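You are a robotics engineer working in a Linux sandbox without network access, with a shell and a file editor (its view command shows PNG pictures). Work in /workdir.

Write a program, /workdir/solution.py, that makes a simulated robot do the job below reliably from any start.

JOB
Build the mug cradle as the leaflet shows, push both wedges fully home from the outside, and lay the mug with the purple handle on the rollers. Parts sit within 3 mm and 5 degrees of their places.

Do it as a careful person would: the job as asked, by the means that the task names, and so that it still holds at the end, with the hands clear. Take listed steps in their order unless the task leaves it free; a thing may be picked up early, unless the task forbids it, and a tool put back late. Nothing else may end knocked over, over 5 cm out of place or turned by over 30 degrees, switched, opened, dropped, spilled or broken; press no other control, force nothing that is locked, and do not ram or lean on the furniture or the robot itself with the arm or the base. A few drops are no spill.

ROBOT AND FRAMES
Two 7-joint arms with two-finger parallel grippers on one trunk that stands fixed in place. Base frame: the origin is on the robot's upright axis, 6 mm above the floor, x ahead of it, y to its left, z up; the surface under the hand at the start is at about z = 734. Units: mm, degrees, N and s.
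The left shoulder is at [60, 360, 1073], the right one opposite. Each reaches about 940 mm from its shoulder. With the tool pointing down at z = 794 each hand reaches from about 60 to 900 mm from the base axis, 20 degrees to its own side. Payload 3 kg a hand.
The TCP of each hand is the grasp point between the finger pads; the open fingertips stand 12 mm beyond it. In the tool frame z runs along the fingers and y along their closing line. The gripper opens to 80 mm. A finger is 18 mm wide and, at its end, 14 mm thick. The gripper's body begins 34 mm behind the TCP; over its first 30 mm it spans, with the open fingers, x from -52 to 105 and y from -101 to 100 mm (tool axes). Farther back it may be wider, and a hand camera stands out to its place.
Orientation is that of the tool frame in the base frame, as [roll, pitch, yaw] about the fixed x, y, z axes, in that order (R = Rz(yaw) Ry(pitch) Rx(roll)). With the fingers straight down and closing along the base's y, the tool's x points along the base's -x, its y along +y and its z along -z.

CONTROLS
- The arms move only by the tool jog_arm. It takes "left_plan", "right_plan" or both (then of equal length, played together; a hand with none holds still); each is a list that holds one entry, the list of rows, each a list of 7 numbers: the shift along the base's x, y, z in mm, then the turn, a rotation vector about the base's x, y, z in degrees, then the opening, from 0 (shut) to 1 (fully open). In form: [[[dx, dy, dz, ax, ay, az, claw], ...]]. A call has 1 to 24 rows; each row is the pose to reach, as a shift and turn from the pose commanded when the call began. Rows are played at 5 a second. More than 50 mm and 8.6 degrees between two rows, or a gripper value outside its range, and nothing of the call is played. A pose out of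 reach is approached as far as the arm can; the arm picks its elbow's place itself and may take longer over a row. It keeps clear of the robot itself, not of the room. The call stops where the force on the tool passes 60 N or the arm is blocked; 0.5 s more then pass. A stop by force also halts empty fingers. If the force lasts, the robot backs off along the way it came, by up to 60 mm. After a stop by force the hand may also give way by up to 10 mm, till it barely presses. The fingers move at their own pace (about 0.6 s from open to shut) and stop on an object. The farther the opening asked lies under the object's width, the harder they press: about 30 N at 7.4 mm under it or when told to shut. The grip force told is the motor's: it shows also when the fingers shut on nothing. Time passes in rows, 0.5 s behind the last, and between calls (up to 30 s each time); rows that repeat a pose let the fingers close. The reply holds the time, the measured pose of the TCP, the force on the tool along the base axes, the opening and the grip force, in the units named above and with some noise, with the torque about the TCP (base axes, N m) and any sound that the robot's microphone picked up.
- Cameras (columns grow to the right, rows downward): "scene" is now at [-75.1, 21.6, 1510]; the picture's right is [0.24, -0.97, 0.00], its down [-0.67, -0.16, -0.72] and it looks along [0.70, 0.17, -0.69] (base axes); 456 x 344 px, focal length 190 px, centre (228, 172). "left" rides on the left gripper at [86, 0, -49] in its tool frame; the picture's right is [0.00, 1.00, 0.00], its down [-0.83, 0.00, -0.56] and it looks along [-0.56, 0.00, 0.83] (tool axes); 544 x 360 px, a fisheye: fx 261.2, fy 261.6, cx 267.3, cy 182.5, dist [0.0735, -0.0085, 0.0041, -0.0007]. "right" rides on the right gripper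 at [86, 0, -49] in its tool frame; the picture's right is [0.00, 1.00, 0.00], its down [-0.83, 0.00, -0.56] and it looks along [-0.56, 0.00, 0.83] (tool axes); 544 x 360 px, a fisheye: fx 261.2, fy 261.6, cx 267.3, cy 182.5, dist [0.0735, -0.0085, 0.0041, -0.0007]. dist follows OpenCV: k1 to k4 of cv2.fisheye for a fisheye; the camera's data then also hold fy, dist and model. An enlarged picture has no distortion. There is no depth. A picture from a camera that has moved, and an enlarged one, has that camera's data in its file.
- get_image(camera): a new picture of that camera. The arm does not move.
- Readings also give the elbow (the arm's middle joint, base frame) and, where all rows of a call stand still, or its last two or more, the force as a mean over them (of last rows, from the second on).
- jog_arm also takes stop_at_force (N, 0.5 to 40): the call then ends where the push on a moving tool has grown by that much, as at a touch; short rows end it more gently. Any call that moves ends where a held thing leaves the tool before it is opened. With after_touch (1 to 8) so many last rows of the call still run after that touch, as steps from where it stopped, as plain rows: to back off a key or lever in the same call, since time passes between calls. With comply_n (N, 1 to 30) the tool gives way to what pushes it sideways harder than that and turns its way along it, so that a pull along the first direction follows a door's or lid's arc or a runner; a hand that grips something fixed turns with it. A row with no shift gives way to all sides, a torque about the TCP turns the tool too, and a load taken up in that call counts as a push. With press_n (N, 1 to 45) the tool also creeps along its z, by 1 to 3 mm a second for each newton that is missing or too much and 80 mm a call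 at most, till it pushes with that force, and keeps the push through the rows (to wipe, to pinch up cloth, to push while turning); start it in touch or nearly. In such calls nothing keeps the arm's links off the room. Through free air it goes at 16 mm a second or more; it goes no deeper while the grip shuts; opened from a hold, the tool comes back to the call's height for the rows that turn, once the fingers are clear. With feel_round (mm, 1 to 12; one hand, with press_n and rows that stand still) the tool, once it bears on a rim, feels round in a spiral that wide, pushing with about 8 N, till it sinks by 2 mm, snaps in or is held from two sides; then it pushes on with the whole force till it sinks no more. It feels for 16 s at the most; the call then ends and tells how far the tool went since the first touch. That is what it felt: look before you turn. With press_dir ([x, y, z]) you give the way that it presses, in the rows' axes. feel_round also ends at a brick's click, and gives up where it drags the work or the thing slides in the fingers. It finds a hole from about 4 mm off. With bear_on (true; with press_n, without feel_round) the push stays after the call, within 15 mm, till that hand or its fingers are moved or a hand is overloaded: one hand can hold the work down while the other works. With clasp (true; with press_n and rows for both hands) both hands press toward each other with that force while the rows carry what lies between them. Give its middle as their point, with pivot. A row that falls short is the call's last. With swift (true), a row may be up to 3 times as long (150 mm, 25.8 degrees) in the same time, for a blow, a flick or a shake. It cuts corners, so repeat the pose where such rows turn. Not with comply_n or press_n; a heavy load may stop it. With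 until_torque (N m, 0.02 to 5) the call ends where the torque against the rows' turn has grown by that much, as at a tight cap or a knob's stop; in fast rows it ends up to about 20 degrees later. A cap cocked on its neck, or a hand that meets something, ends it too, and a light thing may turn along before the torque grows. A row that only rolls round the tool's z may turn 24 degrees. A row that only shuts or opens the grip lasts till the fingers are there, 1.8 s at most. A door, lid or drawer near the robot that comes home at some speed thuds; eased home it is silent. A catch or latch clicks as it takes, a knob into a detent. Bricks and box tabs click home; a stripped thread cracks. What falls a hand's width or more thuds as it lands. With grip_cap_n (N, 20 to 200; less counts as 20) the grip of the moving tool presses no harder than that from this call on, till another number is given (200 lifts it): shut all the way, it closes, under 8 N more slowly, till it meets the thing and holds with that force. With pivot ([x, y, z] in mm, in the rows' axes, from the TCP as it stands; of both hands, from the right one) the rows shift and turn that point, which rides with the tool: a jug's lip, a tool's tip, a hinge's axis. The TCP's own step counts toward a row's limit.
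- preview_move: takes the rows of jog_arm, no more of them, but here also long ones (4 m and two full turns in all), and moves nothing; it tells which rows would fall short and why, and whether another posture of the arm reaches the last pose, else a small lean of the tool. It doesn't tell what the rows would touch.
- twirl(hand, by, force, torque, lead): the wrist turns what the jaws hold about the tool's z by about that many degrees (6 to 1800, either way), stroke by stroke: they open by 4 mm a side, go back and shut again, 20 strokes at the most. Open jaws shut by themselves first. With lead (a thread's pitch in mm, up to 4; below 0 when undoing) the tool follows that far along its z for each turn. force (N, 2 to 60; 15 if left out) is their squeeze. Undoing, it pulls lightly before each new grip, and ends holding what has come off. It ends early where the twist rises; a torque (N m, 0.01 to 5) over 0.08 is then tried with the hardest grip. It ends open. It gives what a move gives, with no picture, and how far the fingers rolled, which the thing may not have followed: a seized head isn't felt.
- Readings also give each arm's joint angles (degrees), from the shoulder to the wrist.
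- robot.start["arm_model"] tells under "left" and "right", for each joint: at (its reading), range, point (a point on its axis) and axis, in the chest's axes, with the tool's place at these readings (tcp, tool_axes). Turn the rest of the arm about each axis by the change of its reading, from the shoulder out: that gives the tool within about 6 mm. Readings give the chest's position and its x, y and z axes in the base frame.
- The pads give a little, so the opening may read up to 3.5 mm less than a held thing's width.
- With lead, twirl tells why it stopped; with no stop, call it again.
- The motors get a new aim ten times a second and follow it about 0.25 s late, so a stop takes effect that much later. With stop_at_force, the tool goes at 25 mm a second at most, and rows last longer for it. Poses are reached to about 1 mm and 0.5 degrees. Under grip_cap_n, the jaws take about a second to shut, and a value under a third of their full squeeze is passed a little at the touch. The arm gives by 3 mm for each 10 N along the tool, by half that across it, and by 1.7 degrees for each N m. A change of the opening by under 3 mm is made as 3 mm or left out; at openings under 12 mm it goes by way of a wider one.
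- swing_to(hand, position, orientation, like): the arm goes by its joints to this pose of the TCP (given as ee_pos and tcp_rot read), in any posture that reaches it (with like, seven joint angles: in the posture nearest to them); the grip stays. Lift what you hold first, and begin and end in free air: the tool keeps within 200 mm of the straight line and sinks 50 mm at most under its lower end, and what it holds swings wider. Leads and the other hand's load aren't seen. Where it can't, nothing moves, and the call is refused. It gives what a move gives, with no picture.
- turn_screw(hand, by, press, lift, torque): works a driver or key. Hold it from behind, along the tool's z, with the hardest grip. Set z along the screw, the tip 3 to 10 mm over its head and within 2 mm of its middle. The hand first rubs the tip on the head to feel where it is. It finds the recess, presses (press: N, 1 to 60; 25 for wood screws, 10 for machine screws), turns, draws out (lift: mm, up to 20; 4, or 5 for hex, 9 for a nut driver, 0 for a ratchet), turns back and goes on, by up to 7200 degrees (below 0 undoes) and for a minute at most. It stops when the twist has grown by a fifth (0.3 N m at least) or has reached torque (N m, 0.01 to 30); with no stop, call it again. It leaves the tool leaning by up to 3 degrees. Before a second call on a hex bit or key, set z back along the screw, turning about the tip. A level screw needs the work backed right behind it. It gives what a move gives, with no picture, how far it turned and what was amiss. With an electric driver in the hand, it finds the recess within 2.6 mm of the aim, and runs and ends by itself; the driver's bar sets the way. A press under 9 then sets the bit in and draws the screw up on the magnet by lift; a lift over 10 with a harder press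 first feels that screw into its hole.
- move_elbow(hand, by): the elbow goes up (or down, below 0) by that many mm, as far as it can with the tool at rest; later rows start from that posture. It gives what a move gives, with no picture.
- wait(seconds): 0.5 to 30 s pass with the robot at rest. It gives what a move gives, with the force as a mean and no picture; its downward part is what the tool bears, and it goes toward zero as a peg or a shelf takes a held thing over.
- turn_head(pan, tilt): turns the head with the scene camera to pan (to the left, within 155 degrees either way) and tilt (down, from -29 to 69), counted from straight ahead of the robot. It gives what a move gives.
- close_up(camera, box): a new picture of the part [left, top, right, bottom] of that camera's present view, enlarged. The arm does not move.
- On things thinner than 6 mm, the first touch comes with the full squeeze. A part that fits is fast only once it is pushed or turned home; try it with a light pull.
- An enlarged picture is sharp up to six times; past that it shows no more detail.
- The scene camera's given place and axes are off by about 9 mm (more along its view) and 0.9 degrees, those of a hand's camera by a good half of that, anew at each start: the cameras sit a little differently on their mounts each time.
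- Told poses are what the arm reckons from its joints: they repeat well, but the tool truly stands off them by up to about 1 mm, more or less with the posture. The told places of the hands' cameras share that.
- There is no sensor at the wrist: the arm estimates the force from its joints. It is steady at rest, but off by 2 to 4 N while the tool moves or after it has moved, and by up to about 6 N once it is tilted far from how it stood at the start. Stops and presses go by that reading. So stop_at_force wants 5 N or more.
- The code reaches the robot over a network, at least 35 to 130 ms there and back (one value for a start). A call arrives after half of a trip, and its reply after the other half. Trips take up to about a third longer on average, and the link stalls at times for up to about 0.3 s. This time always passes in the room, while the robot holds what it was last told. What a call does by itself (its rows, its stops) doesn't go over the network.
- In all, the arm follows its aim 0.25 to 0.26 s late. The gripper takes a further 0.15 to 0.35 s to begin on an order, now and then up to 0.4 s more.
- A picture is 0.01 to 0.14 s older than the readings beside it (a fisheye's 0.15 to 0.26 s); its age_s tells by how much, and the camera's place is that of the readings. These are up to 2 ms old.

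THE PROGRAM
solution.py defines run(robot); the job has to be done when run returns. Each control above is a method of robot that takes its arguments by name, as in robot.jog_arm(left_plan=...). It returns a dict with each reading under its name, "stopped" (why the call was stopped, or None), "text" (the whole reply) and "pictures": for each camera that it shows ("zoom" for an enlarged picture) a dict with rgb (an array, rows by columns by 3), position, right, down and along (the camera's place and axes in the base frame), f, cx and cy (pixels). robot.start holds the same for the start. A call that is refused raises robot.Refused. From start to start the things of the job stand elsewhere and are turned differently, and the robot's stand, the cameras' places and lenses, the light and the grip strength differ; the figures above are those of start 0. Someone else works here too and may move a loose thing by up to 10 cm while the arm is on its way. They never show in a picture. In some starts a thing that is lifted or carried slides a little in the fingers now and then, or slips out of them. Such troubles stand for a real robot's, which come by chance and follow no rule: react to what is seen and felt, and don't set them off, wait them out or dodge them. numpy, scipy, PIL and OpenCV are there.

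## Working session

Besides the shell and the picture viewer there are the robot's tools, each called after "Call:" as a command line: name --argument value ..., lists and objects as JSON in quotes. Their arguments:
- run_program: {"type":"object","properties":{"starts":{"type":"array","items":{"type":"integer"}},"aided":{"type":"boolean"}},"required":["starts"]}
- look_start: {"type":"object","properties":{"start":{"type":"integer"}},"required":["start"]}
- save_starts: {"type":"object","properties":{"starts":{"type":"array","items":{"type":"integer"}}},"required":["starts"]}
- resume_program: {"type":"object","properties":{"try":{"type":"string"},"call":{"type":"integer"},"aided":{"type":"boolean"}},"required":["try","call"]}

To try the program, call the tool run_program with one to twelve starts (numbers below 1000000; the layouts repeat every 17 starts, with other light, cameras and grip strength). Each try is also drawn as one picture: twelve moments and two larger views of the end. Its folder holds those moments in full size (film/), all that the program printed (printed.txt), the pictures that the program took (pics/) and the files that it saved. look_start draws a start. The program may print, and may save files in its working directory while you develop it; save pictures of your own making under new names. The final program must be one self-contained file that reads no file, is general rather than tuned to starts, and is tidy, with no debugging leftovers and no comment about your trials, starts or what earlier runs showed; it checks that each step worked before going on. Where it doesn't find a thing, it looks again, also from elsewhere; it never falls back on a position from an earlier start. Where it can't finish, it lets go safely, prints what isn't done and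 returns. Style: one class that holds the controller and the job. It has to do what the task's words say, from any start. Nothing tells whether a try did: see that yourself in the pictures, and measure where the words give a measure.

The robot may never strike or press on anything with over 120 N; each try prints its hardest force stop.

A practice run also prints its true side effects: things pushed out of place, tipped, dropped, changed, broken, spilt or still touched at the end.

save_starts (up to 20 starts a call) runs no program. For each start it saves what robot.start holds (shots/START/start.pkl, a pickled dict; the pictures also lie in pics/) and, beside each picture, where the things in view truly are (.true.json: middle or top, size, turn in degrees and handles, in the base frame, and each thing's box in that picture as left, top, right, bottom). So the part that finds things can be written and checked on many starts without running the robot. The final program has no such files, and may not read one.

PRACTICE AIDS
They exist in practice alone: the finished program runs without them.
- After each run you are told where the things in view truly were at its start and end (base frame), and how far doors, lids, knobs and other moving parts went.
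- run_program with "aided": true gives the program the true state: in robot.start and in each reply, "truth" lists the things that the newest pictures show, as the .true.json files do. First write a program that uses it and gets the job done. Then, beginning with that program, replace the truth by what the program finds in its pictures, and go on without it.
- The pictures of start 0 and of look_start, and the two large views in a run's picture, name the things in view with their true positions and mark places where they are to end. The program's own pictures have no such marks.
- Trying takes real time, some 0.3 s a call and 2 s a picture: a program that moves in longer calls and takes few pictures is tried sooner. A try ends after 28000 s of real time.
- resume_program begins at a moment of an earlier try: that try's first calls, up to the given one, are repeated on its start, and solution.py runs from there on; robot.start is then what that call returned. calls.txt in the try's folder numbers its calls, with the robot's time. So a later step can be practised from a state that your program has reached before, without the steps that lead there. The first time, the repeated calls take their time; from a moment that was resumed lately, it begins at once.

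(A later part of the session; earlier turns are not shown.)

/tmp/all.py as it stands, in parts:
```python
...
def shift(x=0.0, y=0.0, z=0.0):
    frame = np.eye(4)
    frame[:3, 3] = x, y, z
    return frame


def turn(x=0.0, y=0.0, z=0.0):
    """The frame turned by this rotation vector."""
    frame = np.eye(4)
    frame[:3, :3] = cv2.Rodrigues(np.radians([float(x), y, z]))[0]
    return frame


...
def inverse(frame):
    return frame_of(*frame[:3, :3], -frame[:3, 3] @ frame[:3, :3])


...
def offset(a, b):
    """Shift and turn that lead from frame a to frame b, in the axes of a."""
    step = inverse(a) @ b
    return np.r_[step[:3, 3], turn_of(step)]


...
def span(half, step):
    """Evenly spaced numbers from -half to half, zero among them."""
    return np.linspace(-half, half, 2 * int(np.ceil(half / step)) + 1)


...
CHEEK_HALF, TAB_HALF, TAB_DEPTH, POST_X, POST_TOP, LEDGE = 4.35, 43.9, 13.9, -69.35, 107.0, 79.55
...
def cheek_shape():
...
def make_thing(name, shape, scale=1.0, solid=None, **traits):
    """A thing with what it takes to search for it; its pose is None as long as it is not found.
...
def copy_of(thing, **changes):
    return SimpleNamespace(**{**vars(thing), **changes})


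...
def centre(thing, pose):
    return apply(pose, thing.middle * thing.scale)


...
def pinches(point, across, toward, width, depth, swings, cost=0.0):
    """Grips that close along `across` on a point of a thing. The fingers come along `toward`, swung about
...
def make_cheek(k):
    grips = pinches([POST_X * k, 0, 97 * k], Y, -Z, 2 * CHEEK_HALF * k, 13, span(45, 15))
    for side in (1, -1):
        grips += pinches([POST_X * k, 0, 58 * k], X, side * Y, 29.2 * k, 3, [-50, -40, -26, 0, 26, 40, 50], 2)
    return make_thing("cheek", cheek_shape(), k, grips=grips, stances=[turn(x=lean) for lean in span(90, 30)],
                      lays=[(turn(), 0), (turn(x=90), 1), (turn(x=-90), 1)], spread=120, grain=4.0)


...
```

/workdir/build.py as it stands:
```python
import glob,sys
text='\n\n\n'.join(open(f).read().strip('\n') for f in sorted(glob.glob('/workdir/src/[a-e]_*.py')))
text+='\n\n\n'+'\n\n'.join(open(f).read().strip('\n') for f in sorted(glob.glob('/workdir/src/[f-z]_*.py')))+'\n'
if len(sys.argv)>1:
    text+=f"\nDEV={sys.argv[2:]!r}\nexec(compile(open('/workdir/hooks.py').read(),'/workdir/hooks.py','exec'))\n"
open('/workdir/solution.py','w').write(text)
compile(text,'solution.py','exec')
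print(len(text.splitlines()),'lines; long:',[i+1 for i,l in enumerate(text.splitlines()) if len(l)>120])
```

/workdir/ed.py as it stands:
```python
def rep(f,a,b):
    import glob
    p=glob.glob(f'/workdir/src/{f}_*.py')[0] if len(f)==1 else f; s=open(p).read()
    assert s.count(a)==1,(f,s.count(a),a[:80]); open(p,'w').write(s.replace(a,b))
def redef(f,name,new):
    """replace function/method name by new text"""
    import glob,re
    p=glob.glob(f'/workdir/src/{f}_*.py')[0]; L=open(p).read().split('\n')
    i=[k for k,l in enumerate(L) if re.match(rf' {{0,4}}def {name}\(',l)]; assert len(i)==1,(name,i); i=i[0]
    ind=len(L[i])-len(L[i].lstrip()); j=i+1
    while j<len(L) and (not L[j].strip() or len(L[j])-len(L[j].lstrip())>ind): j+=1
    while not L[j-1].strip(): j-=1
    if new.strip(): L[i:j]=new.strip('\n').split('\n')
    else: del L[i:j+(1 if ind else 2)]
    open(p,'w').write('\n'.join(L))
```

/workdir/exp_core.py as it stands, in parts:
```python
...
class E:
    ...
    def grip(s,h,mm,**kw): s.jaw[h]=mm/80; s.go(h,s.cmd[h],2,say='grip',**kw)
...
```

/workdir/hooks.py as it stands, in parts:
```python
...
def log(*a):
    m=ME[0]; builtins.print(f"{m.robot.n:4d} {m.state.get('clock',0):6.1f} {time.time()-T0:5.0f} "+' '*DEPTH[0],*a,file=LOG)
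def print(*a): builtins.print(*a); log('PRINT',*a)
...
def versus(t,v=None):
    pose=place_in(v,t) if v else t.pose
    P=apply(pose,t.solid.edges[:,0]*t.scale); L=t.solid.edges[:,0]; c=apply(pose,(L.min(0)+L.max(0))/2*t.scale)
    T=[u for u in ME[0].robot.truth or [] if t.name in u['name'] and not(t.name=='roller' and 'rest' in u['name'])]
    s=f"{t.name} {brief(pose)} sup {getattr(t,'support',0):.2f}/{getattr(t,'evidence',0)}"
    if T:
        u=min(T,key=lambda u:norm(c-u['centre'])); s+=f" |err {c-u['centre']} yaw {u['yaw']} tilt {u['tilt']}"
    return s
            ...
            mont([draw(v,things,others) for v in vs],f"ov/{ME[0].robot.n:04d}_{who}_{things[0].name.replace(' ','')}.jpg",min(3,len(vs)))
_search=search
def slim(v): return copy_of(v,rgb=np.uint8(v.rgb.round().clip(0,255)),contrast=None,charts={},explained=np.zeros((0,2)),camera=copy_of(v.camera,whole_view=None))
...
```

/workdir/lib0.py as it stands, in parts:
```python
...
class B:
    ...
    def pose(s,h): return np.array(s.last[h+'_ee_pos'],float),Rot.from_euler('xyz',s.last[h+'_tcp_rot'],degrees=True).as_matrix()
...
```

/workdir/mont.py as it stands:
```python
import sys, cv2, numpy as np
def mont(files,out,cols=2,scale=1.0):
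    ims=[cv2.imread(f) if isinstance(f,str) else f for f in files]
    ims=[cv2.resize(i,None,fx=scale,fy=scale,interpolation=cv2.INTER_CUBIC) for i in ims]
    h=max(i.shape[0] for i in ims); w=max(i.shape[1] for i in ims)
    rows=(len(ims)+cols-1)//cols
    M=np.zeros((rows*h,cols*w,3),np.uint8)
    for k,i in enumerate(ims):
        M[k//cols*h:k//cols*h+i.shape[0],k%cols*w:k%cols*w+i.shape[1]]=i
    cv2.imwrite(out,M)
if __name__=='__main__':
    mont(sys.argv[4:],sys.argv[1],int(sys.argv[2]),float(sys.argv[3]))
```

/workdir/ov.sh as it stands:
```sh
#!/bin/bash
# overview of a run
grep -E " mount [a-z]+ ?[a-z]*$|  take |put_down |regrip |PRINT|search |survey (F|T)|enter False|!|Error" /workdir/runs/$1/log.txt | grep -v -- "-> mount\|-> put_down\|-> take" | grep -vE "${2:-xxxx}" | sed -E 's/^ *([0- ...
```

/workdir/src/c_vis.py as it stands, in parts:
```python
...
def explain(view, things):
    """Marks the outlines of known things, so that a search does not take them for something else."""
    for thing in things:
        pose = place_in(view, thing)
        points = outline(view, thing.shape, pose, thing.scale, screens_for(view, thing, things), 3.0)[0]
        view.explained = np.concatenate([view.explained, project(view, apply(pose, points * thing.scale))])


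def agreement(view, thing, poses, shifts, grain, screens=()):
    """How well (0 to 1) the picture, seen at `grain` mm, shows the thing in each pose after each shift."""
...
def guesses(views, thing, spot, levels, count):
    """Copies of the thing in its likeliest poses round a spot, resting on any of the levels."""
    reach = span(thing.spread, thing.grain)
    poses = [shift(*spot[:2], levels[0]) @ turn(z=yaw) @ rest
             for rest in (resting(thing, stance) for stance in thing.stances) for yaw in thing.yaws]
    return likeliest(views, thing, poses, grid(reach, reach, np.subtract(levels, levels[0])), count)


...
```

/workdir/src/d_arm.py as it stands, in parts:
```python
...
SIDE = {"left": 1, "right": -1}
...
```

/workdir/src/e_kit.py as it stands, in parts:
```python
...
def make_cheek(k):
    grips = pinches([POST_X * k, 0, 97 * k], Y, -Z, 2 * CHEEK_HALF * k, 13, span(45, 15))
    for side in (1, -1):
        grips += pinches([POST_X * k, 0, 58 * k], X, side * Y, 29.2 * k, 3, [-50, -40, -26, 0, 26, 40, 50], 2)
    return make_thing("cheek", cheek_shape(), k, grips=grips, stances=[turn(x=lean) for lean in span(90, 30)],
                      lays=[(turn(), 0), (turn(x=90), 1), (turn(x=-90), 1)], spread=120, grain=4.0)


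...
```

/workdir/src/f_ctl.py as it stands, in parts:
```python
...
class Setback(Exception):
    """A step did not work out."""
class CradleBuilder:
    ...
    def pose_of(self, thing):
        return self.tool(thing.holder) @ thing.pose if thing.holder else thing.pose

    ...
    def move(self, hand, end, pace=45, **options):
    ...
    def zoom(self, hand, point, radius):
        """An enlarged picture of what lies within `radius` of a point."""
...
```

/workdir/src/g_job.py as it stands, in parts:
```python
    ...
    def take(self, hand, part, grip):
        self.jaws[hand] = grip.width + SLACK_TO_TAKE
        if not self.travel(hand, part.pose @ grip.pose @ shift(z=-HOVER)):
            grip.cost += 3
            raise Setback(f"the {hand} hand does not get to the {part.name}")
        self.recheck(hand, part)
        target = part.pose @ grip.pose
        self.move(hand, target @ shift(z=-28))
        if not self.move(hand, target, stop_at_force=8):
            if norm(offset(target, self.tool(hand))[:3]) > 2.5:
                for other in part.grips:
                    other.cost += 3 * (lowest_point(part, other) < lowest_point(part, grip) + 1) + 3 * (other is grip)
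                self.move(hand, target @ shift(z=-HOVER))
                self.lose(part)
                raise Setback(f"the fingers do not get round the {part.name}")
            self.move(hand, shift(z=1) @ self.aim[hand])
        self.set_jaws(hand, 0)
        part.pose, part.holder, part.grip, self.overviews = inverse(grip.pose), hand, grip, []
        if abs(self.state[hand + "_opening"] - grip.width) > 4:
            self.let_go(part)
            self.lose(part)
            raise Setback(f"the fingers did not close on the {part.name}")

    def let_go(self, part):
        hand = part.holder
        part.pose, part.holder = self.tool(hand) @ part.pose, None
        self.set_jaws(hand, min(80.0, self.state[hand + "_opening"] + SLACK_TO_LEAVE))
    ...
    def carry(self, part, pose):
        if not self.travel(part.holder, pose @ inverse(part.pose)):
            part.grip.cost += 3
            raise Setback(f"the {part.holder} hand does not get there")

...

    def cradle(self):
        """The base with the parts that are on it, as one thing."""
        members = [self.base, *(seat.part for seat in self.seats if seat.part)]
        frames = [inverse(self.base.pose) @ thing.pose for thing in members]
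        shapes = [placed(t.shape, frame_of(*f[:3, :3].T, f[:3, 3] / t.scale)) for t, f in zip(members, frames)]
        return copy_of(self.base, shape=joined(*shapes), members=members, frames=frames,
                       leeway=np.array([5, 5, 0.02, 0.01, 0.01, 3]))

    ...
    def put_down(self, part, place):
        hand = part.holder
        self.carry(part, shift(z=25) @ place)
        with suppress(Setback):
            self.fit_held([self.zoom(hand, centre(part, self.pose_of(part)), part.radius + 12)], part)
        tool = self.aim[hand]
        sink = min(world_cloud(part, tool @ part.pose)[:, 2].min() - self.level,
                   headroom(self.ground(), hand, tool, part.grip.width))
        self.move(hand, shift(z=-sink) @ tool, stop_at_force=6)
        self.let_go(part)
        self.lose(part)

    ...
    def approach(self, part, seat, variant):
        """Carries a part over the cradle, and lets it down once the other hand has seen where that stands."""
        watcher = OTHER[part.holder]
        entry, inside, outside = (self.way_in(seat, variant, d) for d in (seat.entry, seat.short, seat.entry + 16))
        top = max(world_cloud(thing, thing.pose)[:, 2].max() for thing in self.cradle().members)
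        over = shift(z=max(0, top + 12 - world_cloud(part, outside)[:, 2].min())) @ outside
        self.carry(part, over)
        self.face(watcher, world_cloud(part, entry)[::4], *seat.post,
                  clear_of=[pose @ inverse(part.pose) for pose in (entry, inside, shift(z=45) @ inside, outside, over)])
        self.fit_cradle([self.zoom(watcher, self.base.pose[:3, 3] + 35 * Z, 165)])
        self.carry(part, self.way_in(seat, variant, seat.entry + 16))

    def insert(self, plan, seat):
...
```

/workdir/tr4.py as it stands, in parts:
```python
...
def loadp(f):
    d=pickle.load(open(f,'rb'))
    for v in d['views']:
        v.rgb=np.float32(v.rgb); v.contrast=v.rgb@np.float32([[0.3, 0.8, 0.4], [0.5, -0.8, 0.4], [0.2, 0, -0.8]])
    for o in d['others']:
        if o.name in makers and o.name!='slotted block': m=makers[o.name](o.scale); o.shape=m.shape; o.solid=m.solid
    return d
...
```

View /workdir/runs/029_start11/film.png

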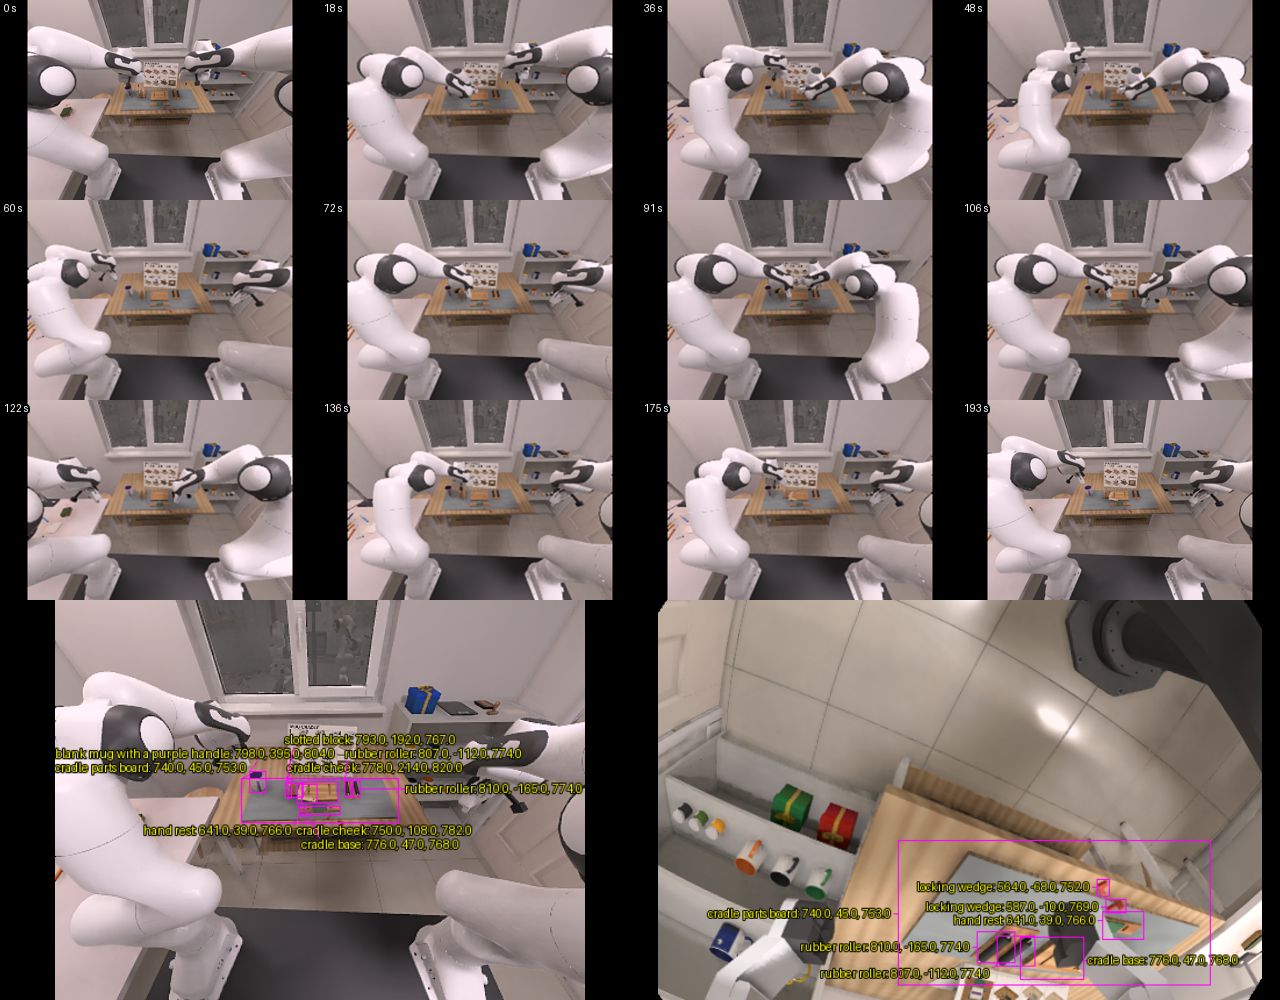

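```bash
cd /workdir && cat > solution.py <<'E'
import cv2
def run(robot):
    r=robot.get_image(camera='left')
    print(robot.start['left_ee_pos'],robot.start['left_opening'],robot.start['left_grip_force'],robot.start['left_ft_force'])
    for t in r['truth']:
        if 'cheek' in t['name'] or 'block' in t['name']: print(t['name'],t['centre'],t['yaw'],t['tilt'])
    cv2.imwrite('a.png',r['pictures']['left']['rgb'][:,:,::-1])
E
sed -n 74,80p runs/029_start11/calls.txt | cut -c1-250
```

```text
74 128.1 s jog_arm
75 130.0 s jog_arm
76 131.7 s jog_arm
77 134.6 s jog_arm
78 135.8 s jog_arm
79 137.6 s jog_arm
80 139.5 s jog_arm
```

Call:
resume_program --try "029_start11" --call 78 --aided true

```text
start 11: the program ran to its end; ended at 136 s after 1 calls; force stops 0; side effects: cr cheek1 is still touched; picture: runs/030_start11/film.png
truly, at the start (base frame, mm): cradle cheek middle [779.0, 273.0, 820.0], turned -86.0 degrees; rubber roller middle [807.0, -112.0, 774.0], turned 4.0 degrees; locking wedge middle [587.0, -10.0, 769.0], turned 161.0 degrees; cradle cheek middle [782.0, 218.0, 820.0], turned -86.0 degrees; rubber roller middle [810.0, -165.0, 774.0], turned 4.0 degrees; locking wedge middle [564.0, -68.0, 752.0], turned -114.0 degrees; hand rest middle [641.0, 39.0, 766.0], turned -84.0 degrees; blank mug with a purple handle middle [798.0, 395.0, 804.0], turned 24.0 degrees; slotted block middle [794.0, 246.0, 767.0], turned -86.0 degrees; cradle parts board middle [740.0, 45.0, 753.0], turned -86.0 degrees; cradle base middle [776.0, 47.0, 768.0], turned -86.0 degrees; roller rest middle [809.0, -139.0, 763.0], turned -86.0 degrees
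truly, at the end (base frame, mm): cradle cheek middle [779.0, 273.0, 820.0], turned -86.0 degrees; rubber roller middle [807.0, -112.0, 774.0], turned 4.0 degrees; locking wedge middle [587.0, -10.0, 769.0], turned 161.0 degrees; cradle cheek middle [779.0, 217.0, 828.0], turned -86.0 degrees; rubber roller middle [810.0, -165.0, 774.0], turned 4.0 degrees; locking wedge middle [564.0, -68.0, 752.0], turned -114.0 degrees; hand rest middle [641.0, 39.0, 766.0], turned -84.0 degrees; blank mug with a purple handle middle [798.0, 395.0, 804.0], turned 24.0 degrees; slotted block middle [794.0, 246.0, 767.0], turned -86.0 degrees; cradle base middle [776.0, 47.0, 768.0], turned -86.0 degrees; cradle parts board middle [740.0, 45.0, 753.0], turned -86.0 degrees; mug cradle leaflet middle [1052.0, 43.0, 880.0], turned -94.0 degrees; roller rest middle [809.0, -139.0, 763.0], turned -86.0 degrees
[729.8, 213.5, 900.8] 7.0 53.5 [-1.0, 1.0, 1.4]
cradle cheek [779.0, 273.0, 820.0] -86.0 0
cradle cheek [779.0, 217.0, 828.0] -86.0 9
slotted block [794.0, 246.0, 767.0] -86.0 0
```

```bash
cd /workdir && for f in runs/0*/log.txt; do n=$(grep -c "left the tool\|has slipped" $f); [ $n -gt 0 ] && echo $f && grep -B5 "left the tool" $f | grep -v "travel\|-> " | sed -E 's/^ *([0-9]+) +[0-9.]+ +[0-9]+ +/\1 /; s/  +/ /g' | cut -c1-130; done; true
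```

```text
runs/019_start4/log.txt
103 play left 3 [0.11, 0.01, -0.1] [-0.0, 0.02, 0.06] F [-1.4, 0.7, -1.0] open 9.0
103 insert cheek right cheek <[0. 0. 0.] x0 z[0.0, 0.0, 1.0]>
103 carry cheek <[794.7 59.9 801.2] x7 z[-0.0, -0.0, 1.0]>
104 play left 2 [-0.23, 0.2, 0.16] [-0.0, 0.01, 0.04] F [-0.1, 1.4, -1.3] open 9.0
105 ! {'stopped in row 8 (left hand)': 'the held thing left the tool; the commanded pose is now the '}
runs/026_start4/log.txt
294 play left 3 [0.2, 0.27, 0.22] [-0.15, -0.09, -0.29] F [-0.8, -0.4, 1.3] open 7.6 j [-19 34 14]
294 insert plan(left,4,cost 0.2,place None) left wedge
294 carry wedge <[703.8 226.8 858. ] x-83 z[0.0, -0.0, 1.0]>
295 play left 7 [-0.26, -0.81, 0.15] [-0.11, 0.04, -0.2] F [-1.6, -1.2, -0.5] open 7.6 j [-26 18 23]
296 ! {'heard': 'thud', 'stopped in row 8 (left hand)': 'the held thing left the tool; the commanded pose is now the '}
runs/028_start9/log.txt
75 carry_out plan(left,6,cost 0.5,place None)
75 insert plan(left,6,cost 0.5,place None) right cheek
75 approach cheek right cheek <[0. 0. 0.] x0 z[0.0, 0.0, 1.0]>
75 carry cheek <[796.1 25. 800.1] x4 z[0.0, -0.0, 1.0]>
76 ! {'stopped in row 3 (left hand)': 'the held thing left the tool; the commanded pose is now the '}
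runs/029_start11/log.txt
76 carry cheek <[790.3 -11.6 811.6] x4 z[-0.0, 0.0, 1.0]>
76 park right
77 play right 11 [0.1, 0.2, -0.51] [0.31, 0.06, -0.1] F [2.9, 1.2, -0.7] open 79.9 j [-29 -26 7]
78 play left 3 [-0.13, -0.16, 0.84] [-0.08, -0.06, 0.24] F [-1.0, 1.0, 1.4] open 7.0 j [ 2 35 11]
79 ! {'stopped in row 6 (left hand)': 'the held thing left the tool; the commanded pose is now the '}
```

```bash
cd /workdir && python3 - <<'E'
from ed import *
rep('e','''    grips = pinches([POST_X * k, 0, 97 * k], Y, -Z, 2 * CHEEK_HALF * k, 13, span(45, 15))
''','''    grips = [grip for swing in span(45, 15) for grip in pinches(
        [POST_X * k, 0, (87 + abs(swing) / 4.5) * k], Y, -Z, 2 * CHEEK_HALF * k, 13, [swing])]
''')
rep('e','''    return make_thing("cheek", cheek_shape(), k, grips=grips, stances=[turn(x=lean) for lean in span(90, 30)],
                      lays=[(turn(), 0), (turn(x=90), 1), (turn(x=-90), 1)], spread=120, grain=4.0)''',
'''    return make_thing("cheek", cheek_shape(), k, grips=grips, spread=120, grain=4.0,
                      stances=[turn(x=lean) for lean in (*span(90, 30), 11, -11)],
                      lays=[(turn(), 0), (turn(x=90), 1), (turn(x=-90), 1)])''')
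rep('g','''            raise Setback(f"the fingers did not close on the {part.name}")
''','''            raise Setback(f"the fingers did not close on the {part.name}")
        if not part.heavy:
            self.move(hand, shift(z=30) @ self.aim[hand], 12)
            self.watch_held(part, [hand])
''')
rep('g','''    def cradle(self):''','''    def watch_held(self, part, hands):
        """Looks whether the part has slid in the fingers, as far as these hands' cameras show it."""
        with suppress(Setback):
            self.fit_held([self.zoom(hand, centre(part, self.pose_of(part)), part.radius + 20) for hand in hands], part)

    def cradle(self):''')
rep('g','''        with suppress(Setback):
            self.fit_held([self.zoom(hand, centre(part, self.pose_of(part)), part.radius + 12)], part)
        tool = self.aim[hand]''','''        self.watch_held(part, [hand])
        tool = self.aim[hand]''')
rep('g','''35 * Z, 165)])
        self.carry(part, self.way_in''','''35 * Z, 165)])
        self.watch_held(part, SIDE)
        self.carry(part, self.way_in''')
rep('hooks.py','''_search=search''','''_fh=CradleBuilder.fit_held
def fit_held(self,views,part):
    b=part.pose
    try: _fh(self,views,part)
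    except Setback: log(' held FAILED',part.name,len(views)); raise
    log(' held',len(views),versus(part,views[0]).split('|')[-1],'d',offset(b,part.pose),'from grip',offset(inverse(part.grip.pose),part.pose))
CradleBuilder.fit_held=fit_held
_search=search''')
E
python3 lint.py | grep -v "top$"; python3 build.py dev; cat tr4.py | head -30; python3 tr4.py runs/028_start9/ov/*search_cheek.pkl runs/029_start11/ov/0091*search_cheek.pkl
```

```text
unused: ['run', '__init__']
unused local grip_costs {'self'}
1614 lines; long: []
from dev import *
makers={'cheek':make_cheek,'roller':make_roller,'hand rest':make_rest,'wedge':make_wedge,'mug':make_mug,'slotted block':make_rack}
def loadp(f):
    d=pickle.load(open(f,'rb'))
    for v in d['views']:
        v.rgb=np.float32(v.rgb); v.contrast=v.rgb@np.float32([[0.3, 0.8, 0.4], [0.5, -0.8, 0.4], [0.2, 0, -0.8]])
    for o in d['others']:
        if o.name in makers and o.name!='slotted block': m=makers[o.name](o.scale); o.shape=m.shape; o.solid=m.solid
    return d
if __name__=='__main__':
  for f in sys.argv[1:]:
    d=loadp(f); t=makers[d['name']](d['k']); t0=time.time()
    b=search(d['views'],t,d['spot'],ground_of([o for o in d['others'] if not o.holder],d['level']-12),d['others'])
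    T=[u for u in d['truth'] if d['name'] in u['name'] and not(d['name']=='roller' and 'rest' in u['name'])]
    c=centre(b,b.pose); e=min((c-u['centre'] for u in T),key=norm) if T else None
    print(f[5:-4],'%.2f sup %.2f'%(b.score,b.support),None if e is None else e.round(1),round(time.time()-t0))
028_start9/ov/0088_search_cheek 0.46 sup 0.54 [ 92.9 -34.2 -42.9] 20
028_start9/ov/0098_search_cheek 0.41 sup 0.47 [  94.7 -204.2  -34.2] 15
028_start9/ov/0104_search_cheek 0.46 sup 0.49 [  93.4 -143.3  -11.4] 19
028_start9/ov/0110_search_cheek 0.67 sup 0.91 [ 0.2  1.2 -1.1] 12
029_start11/ov/0091_search_cheek 0.62 sup 0.77 [-1.5 -0.1  0.2] 18
```

View /workdir/runs/028_start9/ov/0088_search_cheek.jpg

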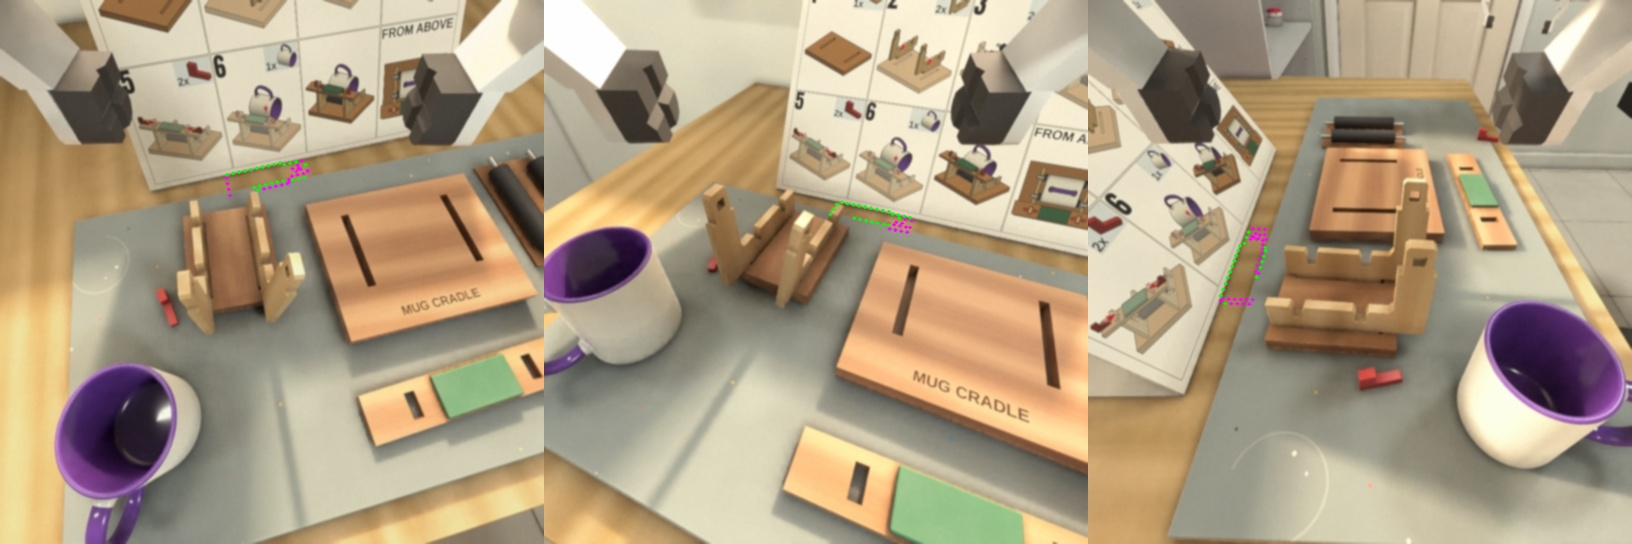

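```bash
cd /workdir && cat > t10.py <<'E'
from tr4 import *
d=loadp('runs/028_start9/ov/0088_search_cheek.pkl'); t=make_cheek(d['k'])
true=shift(806.4,255.2,764.)@turn(z=1)@turn(x=12)
views=d['views']
for v in views: explain(v,[o for o in d['others'] if t.colour in o.shape.colours])
print('true',[round(float(agreement(v,t,[true],np.zeros((1,3)),t.grain).item()),2) for v in views], centre(t,true))
for g in guesses(views,t,d['spot'],[735,747,752,763],5):
    print(centre(t,g.pose),round(float(g.score),2),g.pose[:3,2].round(2),[round(float(agreement(v,t,[g.pose],np.zeros((1,3)),t.grain).item()),2) for v in views])
t2=copy_of(t,spread=40)
for g in guesses(views,t2,centre(t,true)+[20,20,0],[735,747,752,763],5):
    print(centre(t,g.pose),round(float(g.score),2),g.pose[:3,2].round(2))
E
python3 t10.py
```

```text
true [0.42, 0.32, 0.34] [792.04 245.4  808.91]
[885.84 207.12 768.53] 0.42 [-0.87  0.    0.5 ] [0.42, 0.45, 0.36]
[885.84 167.12 788.79] 0.4 [-0.5  -0.05  0.87] [0.45, 0.44, 0.19]
[881.84 203.12 768.53] 0.39 [-0.86 -0.09  0.5 ] [0.43, 0.47, 0.34]
[881.84 207.12 768.53] 0.39 [-0.86  0.09  0.5 ] [0.37, 0.48, 0.24]
[889.84 167.12 768.53] 0.38 [-0.85 -0.18  0.5 ] [0.38, 0.47, 0.3]
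[852.04 281.4  751.29] 0.36 [ 0.1  -0.99  0.  ]
[792.04 241.4  806.35] 0.35 [ 0.   -0.19  0.98]
[792.04 245.4  811.35] 0.35 [ 0.02 -0.19  0.98]
[852.04 297.4  751.29] 0.34 [0. 1. 0.]
[852.04 281.4  756.29] 0.34 [-0. -1.  0.]
```

Call:
run_program --starts '[6,7,8,9,11,15]' --aided true

```text
start 6: the program ran to its end; ended at 603 s after 418 calls; force stops 0; side effects: none; picture: runs/031_start6/film.png
truly, at the start (base frame, mm): cradle cheek middle [818.0, 292.0, 805.0], turned -89.0 degrees; rubber roller middle [827.0, -88.0, 758.0], turned 1.0 degrees; locking wedge middle [629.0, 216.0, 752.0], turned 77.0 degrees; cradle cheek middle [818.0, 234.0, 805.0], turned -89.0 degrees; rubber roller middle [827.0, -143.0, 758.0], turned 1.0 degrees; locking wedge middle [663.0, -112.0, 752.0], turned -63.0 degrees; hand rest middle [667.0, 67.0, 749.0], turned -87.0 degrees; blank mug with a purple handle middle [678.0, 382.0, 788.0], turned -57.0 degrees; roller rest middle [827.0, -115.0, 745.0], turned -89.0 degrees; cradle parts board middle [768.0, 68.0, 736.0], turned -89.0 degrees; cradle base middle [804.0, 69.0, 751.0], turned -89.0 degrees
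truly, at the end (base frame, mm): cradle cheek middle [801.0, 130.0, 807.0], turned -89.0 degrees; rubber roller middle [789.0, 68.0, 778.0], turned 91.0 degrees; locking wedge middle [747.0, 129.0, 859.0], turned 91.0 degrees; cradle cheek middle [803.0, 7.0, 807.0], turned -89.0 degrees; rubber roller middle [843.0, 70.0, 778.0], turned 91.0 degrees; locking wedge middle [748.0, 7.0, 859.0], turned -90.0 degrees; hand rest middle [747.0, 68.0, 847.0], turned -89.0 degrees; blank mug with a purple handle middle [816.0, 68.0, 842.0], turned 179.0 degrees
The cradle is built and the mug lies on it.
clock 602.8 calls 418 real 798

start 7: the program ran to its end; ended at 476 s after 360 calls; force stops 0; side effects: none; picture: runs/031_start7/film.png
truly, at the start (base frame, mm): cradle cheek middle [849.0, 218.0, 805.0], turned -96.0 degrees; rubber roller middle [812.0, -167.0, 757.0], turned -6.0 degrees; locking wedge middle [723.0, 236.0, 752.0], turned -67.0 degrees; cradle cheek middle [843.0, 162.0, 805.0], turned -96.0 degrees; rubber roller middle [806.0, -226.0, 757.0], turned -6.0 degrees; locking wedge middle [682.0, -278.0, 752.0], turned -76.0 degrees; hand rest middle [669.0, -50.0, 749.0], turned -94.0 degrees; blank mug with a purple handle middle [792.0, 341.0, 788.0], turned 169.0 degrees; roller rest middle [809.0, -196.0, 745.0], turned -96.0 degrees
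truly, at the end (base frame, mm): cradle cheek middle [812.0, 55.0, 807.0], turned -96.0 degrees; rubber roller middle [846.0, -11.0, 778.0], turned 84.0 degrees; locking wedge middle [759.0, 60.0, 858.0], turned 84.0 degrees; cradle cheek middle [799.0, -66.0, 807.0], turned -96.0 degrees; rubber roller middle [793.0, -5.0, 778.0], turned 84.0 degrees; locking wedge middle [746.0, -61.0, 858.0], turned -96.0 degrees; hand rest middle [752.0, 0.0, 846.0], turned -96.0 degrees; blank mug with a purple handle middle [820.0, -8.0, 841.0], turned -9.0 degrees
The cradle is built and the mug lies on it.
clock 476.3 calls 360 real 668

start 8: the program ran to its end; ended at 522 s after 382 calls; force stops 0; side effects: none; picture: runs/031_start8/film.png
truly, at the start (base frame, mm): cradle cheek middle [773.0, 188.0, 812.0], turned -91.0 degrees; rubber roller middle [774.0, -181.0, 762.0], turned -1.0 degrees; locking wedge middle [646.0, 122.0, 757.0], turned 31.0 degrees; cradle cheek middle [772.0, 129.0, 812.0], turned -91.0 degrees; rubber roller middle [774.0, -241.0, 762.0], turned -1.0 degrees; locking wedge middle [714.0, -313.0, 757.0], turned 12.0 degrees; hand rest middle [623.0, -29.0, 754.0], turned -89.0 degrees; blank mug with a purple handle middle [848.0, 310.0, 794.0], turned 24.0 degrees; roller rest middle [774.0, -211.0, 750.0], turned -91.0 degrees; slotted block middle [788.0, 158.0, 754.0], turned -91.0 degrees; cradle base middle [755.0, -31.0, 756.0], turned -91.0 degrees; cradle parts board middle [721.0, -30.0, 740.0], turned -91.0 degrees
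truly, at the end (base frame, mm): cradle cheek middle [754.0, 33.0, 814.0], turned -91.0 degrees; rubber roller middle [796.0, -32.0, 784.0], turned 89.0 degrees; locking wedge middle [698.0, 33.0, 867.0], turned 89.0 degrees; cradle cheek middle [752.0, -94.0, 814.0], turned -91.0 degrees; rubber roller middle [740.0, -31.0, 784.0], turned 89.0 degrees; locking wedge middle [696.0, -93.0, 867.0], turned -91.0 degrees; hand rest middle [697.0, -30.0, 855.0], turned -91.0 degrees; blank mug with a purple handle middle [768.0, -31.0, 850.0], turned -5.0 degrees
The cradle is built and the mug lies on it.
clock 521.4 calls 382 real 726

start 9: the program ran to its end; ended at 492 s after 353 calls; force stops 0; side effects: none; picture: runs/031_start9/film.png
truly, at the start (base frame, mm): cradle cheek middle [782.0, 299.0, 811.0], turned -86.0 degrees; rubber roller middle [812.0, -62.0, 763.0], turned 4.0 degrees; locking wedge middle [757.0, 353.0, 758.0], turned 17.0 degrees; cradle cheek middle [786.0, 242.0, 811.0], turned -86.0 degrees; rubber roller middle [816.0, -116.0, 763.0], turned 4.0 degrees; locking wedge middle [591.0, -103.0, 758.0], turned -9.0 degrees; hand rest middle [638.0, 75.0, 755.0], turned -84.0 degrees; blank mug with a purple handle middle [637.0, 371.0, 794.0], turned -15.0 degrees; cradle parts board middle [742.0, 82.0, 742.0], turned -86.0 degrees; cradle base middle [779.0, 85.0, 757.0], turned -86.0 degrees; roller rest middle [814.0, -89.0, 751.0], turned -86.0 degrees
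truly, at the end (base frame, mm): cradle cheek middle [774.0, 146.0, 813.0], turned -86.0 degrees; rubber roller middle [765.0, 83.0, 784.0], turned 94.0 degrees; locking wedge middle [720.0, 141.0, 864.0], turned 94.0 degrees; cradle cheek middle [782.0, 24.0, 813.0], turned -86.0 degrees; rubber roller middle [819.0, 87.0, 784.0], turned 94.0 degrees; locking wedge middle [728.0, 20.0, 864.0], turned -86.0 degrees; hand rest middle [724.0, 81.0, 853.0], turned -87.0 degrees; blank mug with a purple handle middle [792.0, 85.0, 847.0], turned 10.0 degrees
The cradle is built and the mug lies on it.
clock 492.1 calls 353 real 673

start 11: the program ran to its end; ended at 591 s after 406 calls; force stops 0; side effects: none; picture: runs/031_start11/film.png
truly, at the start (base frame, mm): cradle cheek middle [779.0, 273.0, 820.0], turned -86.0 degrees; rubber roller middle [807.0, -112.0, 774.0], turned 4.0 degrees; locking wedge middle [587.0, -10.0, 769.0], turned 161.0 degrees; cradle cheek middle [782.0, 218.0, 820.0], turned -86.0 degrees; rubber roller middle [810.0, -165.0, 774.0], turned 4.0 degrees; locking wedge middle [564.0, -68.0, 752.0], turned -114.0 degrees; hand rest middle [641.0, 39.0, 766.0], turned -84.0 degrees; blank mug with a purple handle middle [798.0, 395.0, 804.0], turned 24.0 degrees; slotted block middle [794.0, 246.0, 767.0], turned -86.0 degrees; cradle parts board middle [740.0, 45.0, 753.0], turned -86.0 degrees; cradle base middle [776.0, 47.0, 768.0], turned -86.0 degrees; roller rest middle [809.0, -139.0, 763.0], turned -86.0 degrees
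truly, at the end (base frame, mm): cradle cheek middle [770.0, 106.0, 822.0], turned -86.0 degrees; rubber roller middle [814.0, 50.0, 794.0], turned 94.0 degrees; locking wedge middle [725.0, -16.0, 872.0], turned -87.0 degrees; cradle cheek middle [778.0, -13.0, 822.0], turned -86.0 degrees; rubber roller middle [762.0, 46.0, 794.0], turned 94.0 degrees; locking wedge middle [718.0, 102.0, 872.0], turned 94.0 degrees; hand rest middle [722.0, 43.0, 861.0], turned -86.0 degrees; blank mug with a purple handle middle [788.0, 47.0, 855.0], turned 6.0 degrees
hand rest: the hand rest has slipped out of the fingers
The cradle is built and the mug lies on it.
clock 591.1 calls 406 real 761

start 15: the program ran to its end; ended at 491 s after 369 calls; force stops 0; side effects: none; picture: runs/031_start15/film.png
truly, at the start (base frame, mm): cradle cheek middle [794.0, 246.0, 816.0], turned -92.0 degrees; rubber roller middle [784.0, -137.0, 770.0], turned -2.0 degrees; locking wedge middle [670.0, 176.0, 764.0], turned -81.0 degrees; cradle cheek middle [792.0, 190.0, 816.0], turned -92.0 degrees; rubber roller middle [782.0, -192.0, 770.0], turned -2.0 degrees; locking wedge middle [669.0, -252.0, 764.0], turned -179.0 degrees; hand rest middle [635.0, 28.0, 762.0], turned -90.0 degrees; blank mug with a purple handle middle [720.0, 341.0, 799.0], turned -153.0 degrees; roller rest middle [783.0, -164.0, 758.0], turned -92.0 degrees; slotted block middle [807.0, 218.0, 762.0], turned -92.0 degrees; cradle parts board middle [734.0, 24.0, 749.0], turned -92.0 degrees; cradle base middle [769.0, 23.0, 764.0], turned -92.0 degrees
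truly, at the end (base frame, mm): cradle cheek middle [769.0, 82.0, 818.0], turned -92.0 degrees; rubber roller middle [807.0, 22.0, 790.0], turned 88.0 degrees; locking wedge middle [718.0, 84.0, 868.0], turned 88.0 degrees; cradle cheek middle [765.0, -36.0, 818.0], turned -92.0 degrees; rubber roller middle [755.0, 23.0, 790.0], turned 88.0 degrees; locking wedge middle [713.0, -34.0, 868.0], turned -92.0 degrees; hand rest middle [714.0, 25.0, 857.0], turned -92.0 degrees; blank mug with a purple handle middle [781.0, 23.0, 851.0], turned -8.0 degrees
The cradle is built and the mug lies on it.
clock 491.1 calls 369 real 673
```

View /workdir/runs/031_start11/film.png

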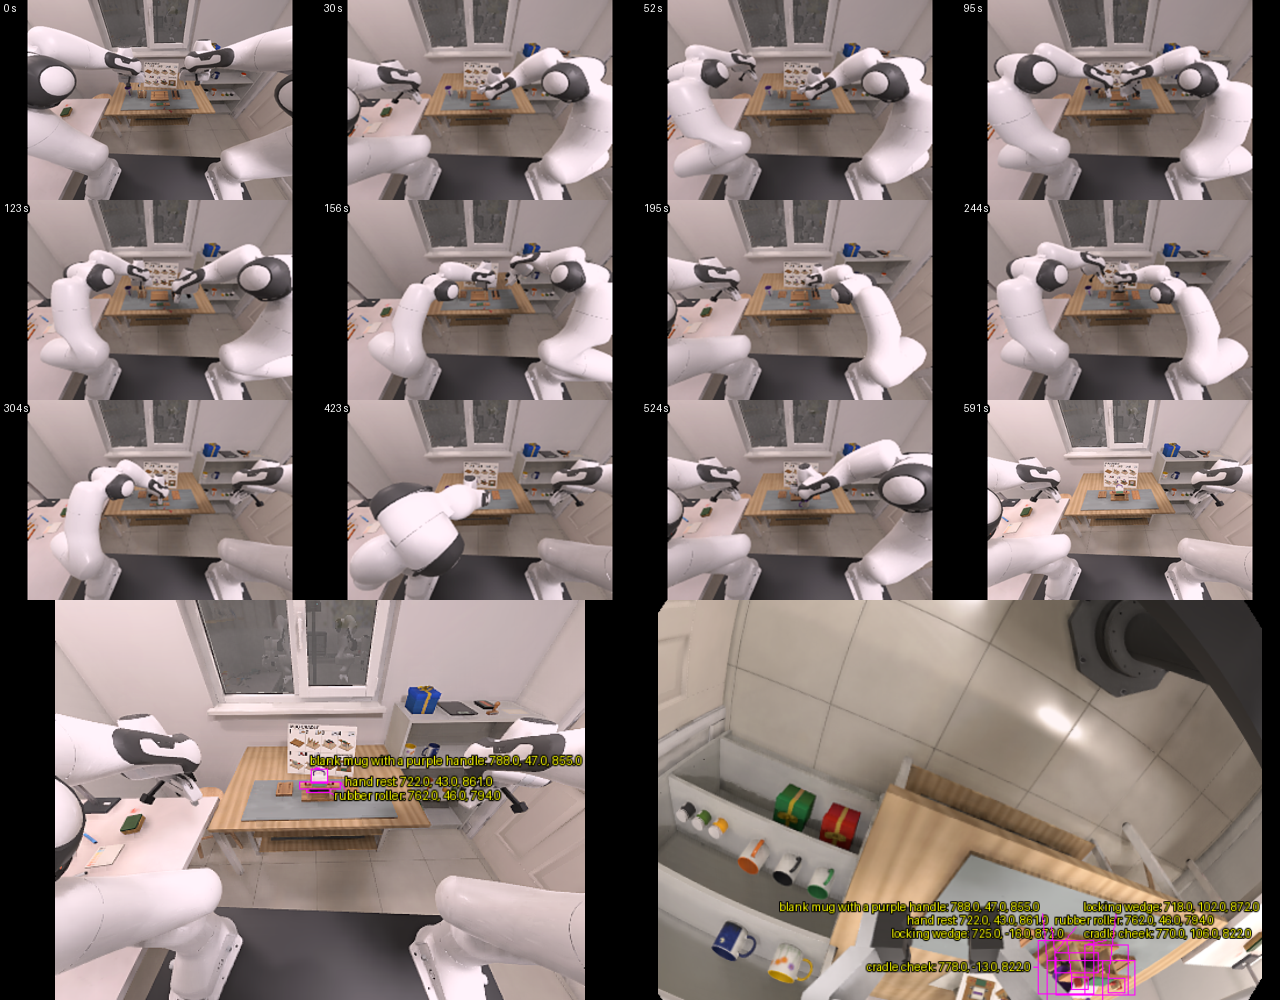

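```bash
cd /workdir && grep -h " held " runs/031_*/log.txt | python3 -c "
import sys,re,numpy as np
n=0
for l in sys.stdin:
    n+=1
    if 'FAILED' in l: print(l.strip()); continue
    v=[np.array(x.split(),float) for x in re.findall(r'\[([^\]]*)\]',l) if ',' not in x]
    if np.abs(v[0]).max()>2.5 or np.abs(v[-1]).max()>4: print(re.sub(' +',' ',l.strip())[:170])
print(n)"; ./ov.sh 031_start11 "changed by as much|search 0.[789]" | tail -28
```

```text
71 mount right cheek
71 take left cheek ns
95 -> enter False
108 mount left cheek
108 take left cheek ns
136 mount rear roller
136 take right roller ns
167 mount front roller
167 take right roller ns
197 mount hand rest
197 take left hand rest ns
209 ! {'heard': 'thud', 'stopped in row 6 (left hand)': 'the held thing left the tool; the commanded pose is now the '}
209 PRINT hand rest: the hand rest has slipped out of the fingers
215 -> survey True
221 take left hand rest ns
248 mount right wedge
248 take right wedge ns
284 mount left wedge
284 take left wedge ns
291 put_down wedge <[592.9 119.5 760.1] x-56 z[0.09, 0.06, 0.99]>
311 take left wedge ns
345 mount mug
345 take left mug ns
351 put_down mug <[636. -18.8 759.8] x124 >
367 take right mug ns
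404 -> survey True
405 PRINT The cradle is built and the mug lies on it.Traceback (most recent call last):
  File "<string>", line 8, in <module>
    if np.abs(v[0]).max()>2.5 or np.abs(v[-1]).max()>4: print(re.sub(' +',' ',l.strip())[:170])
              ~^^^
IndexError: list index out of range
```

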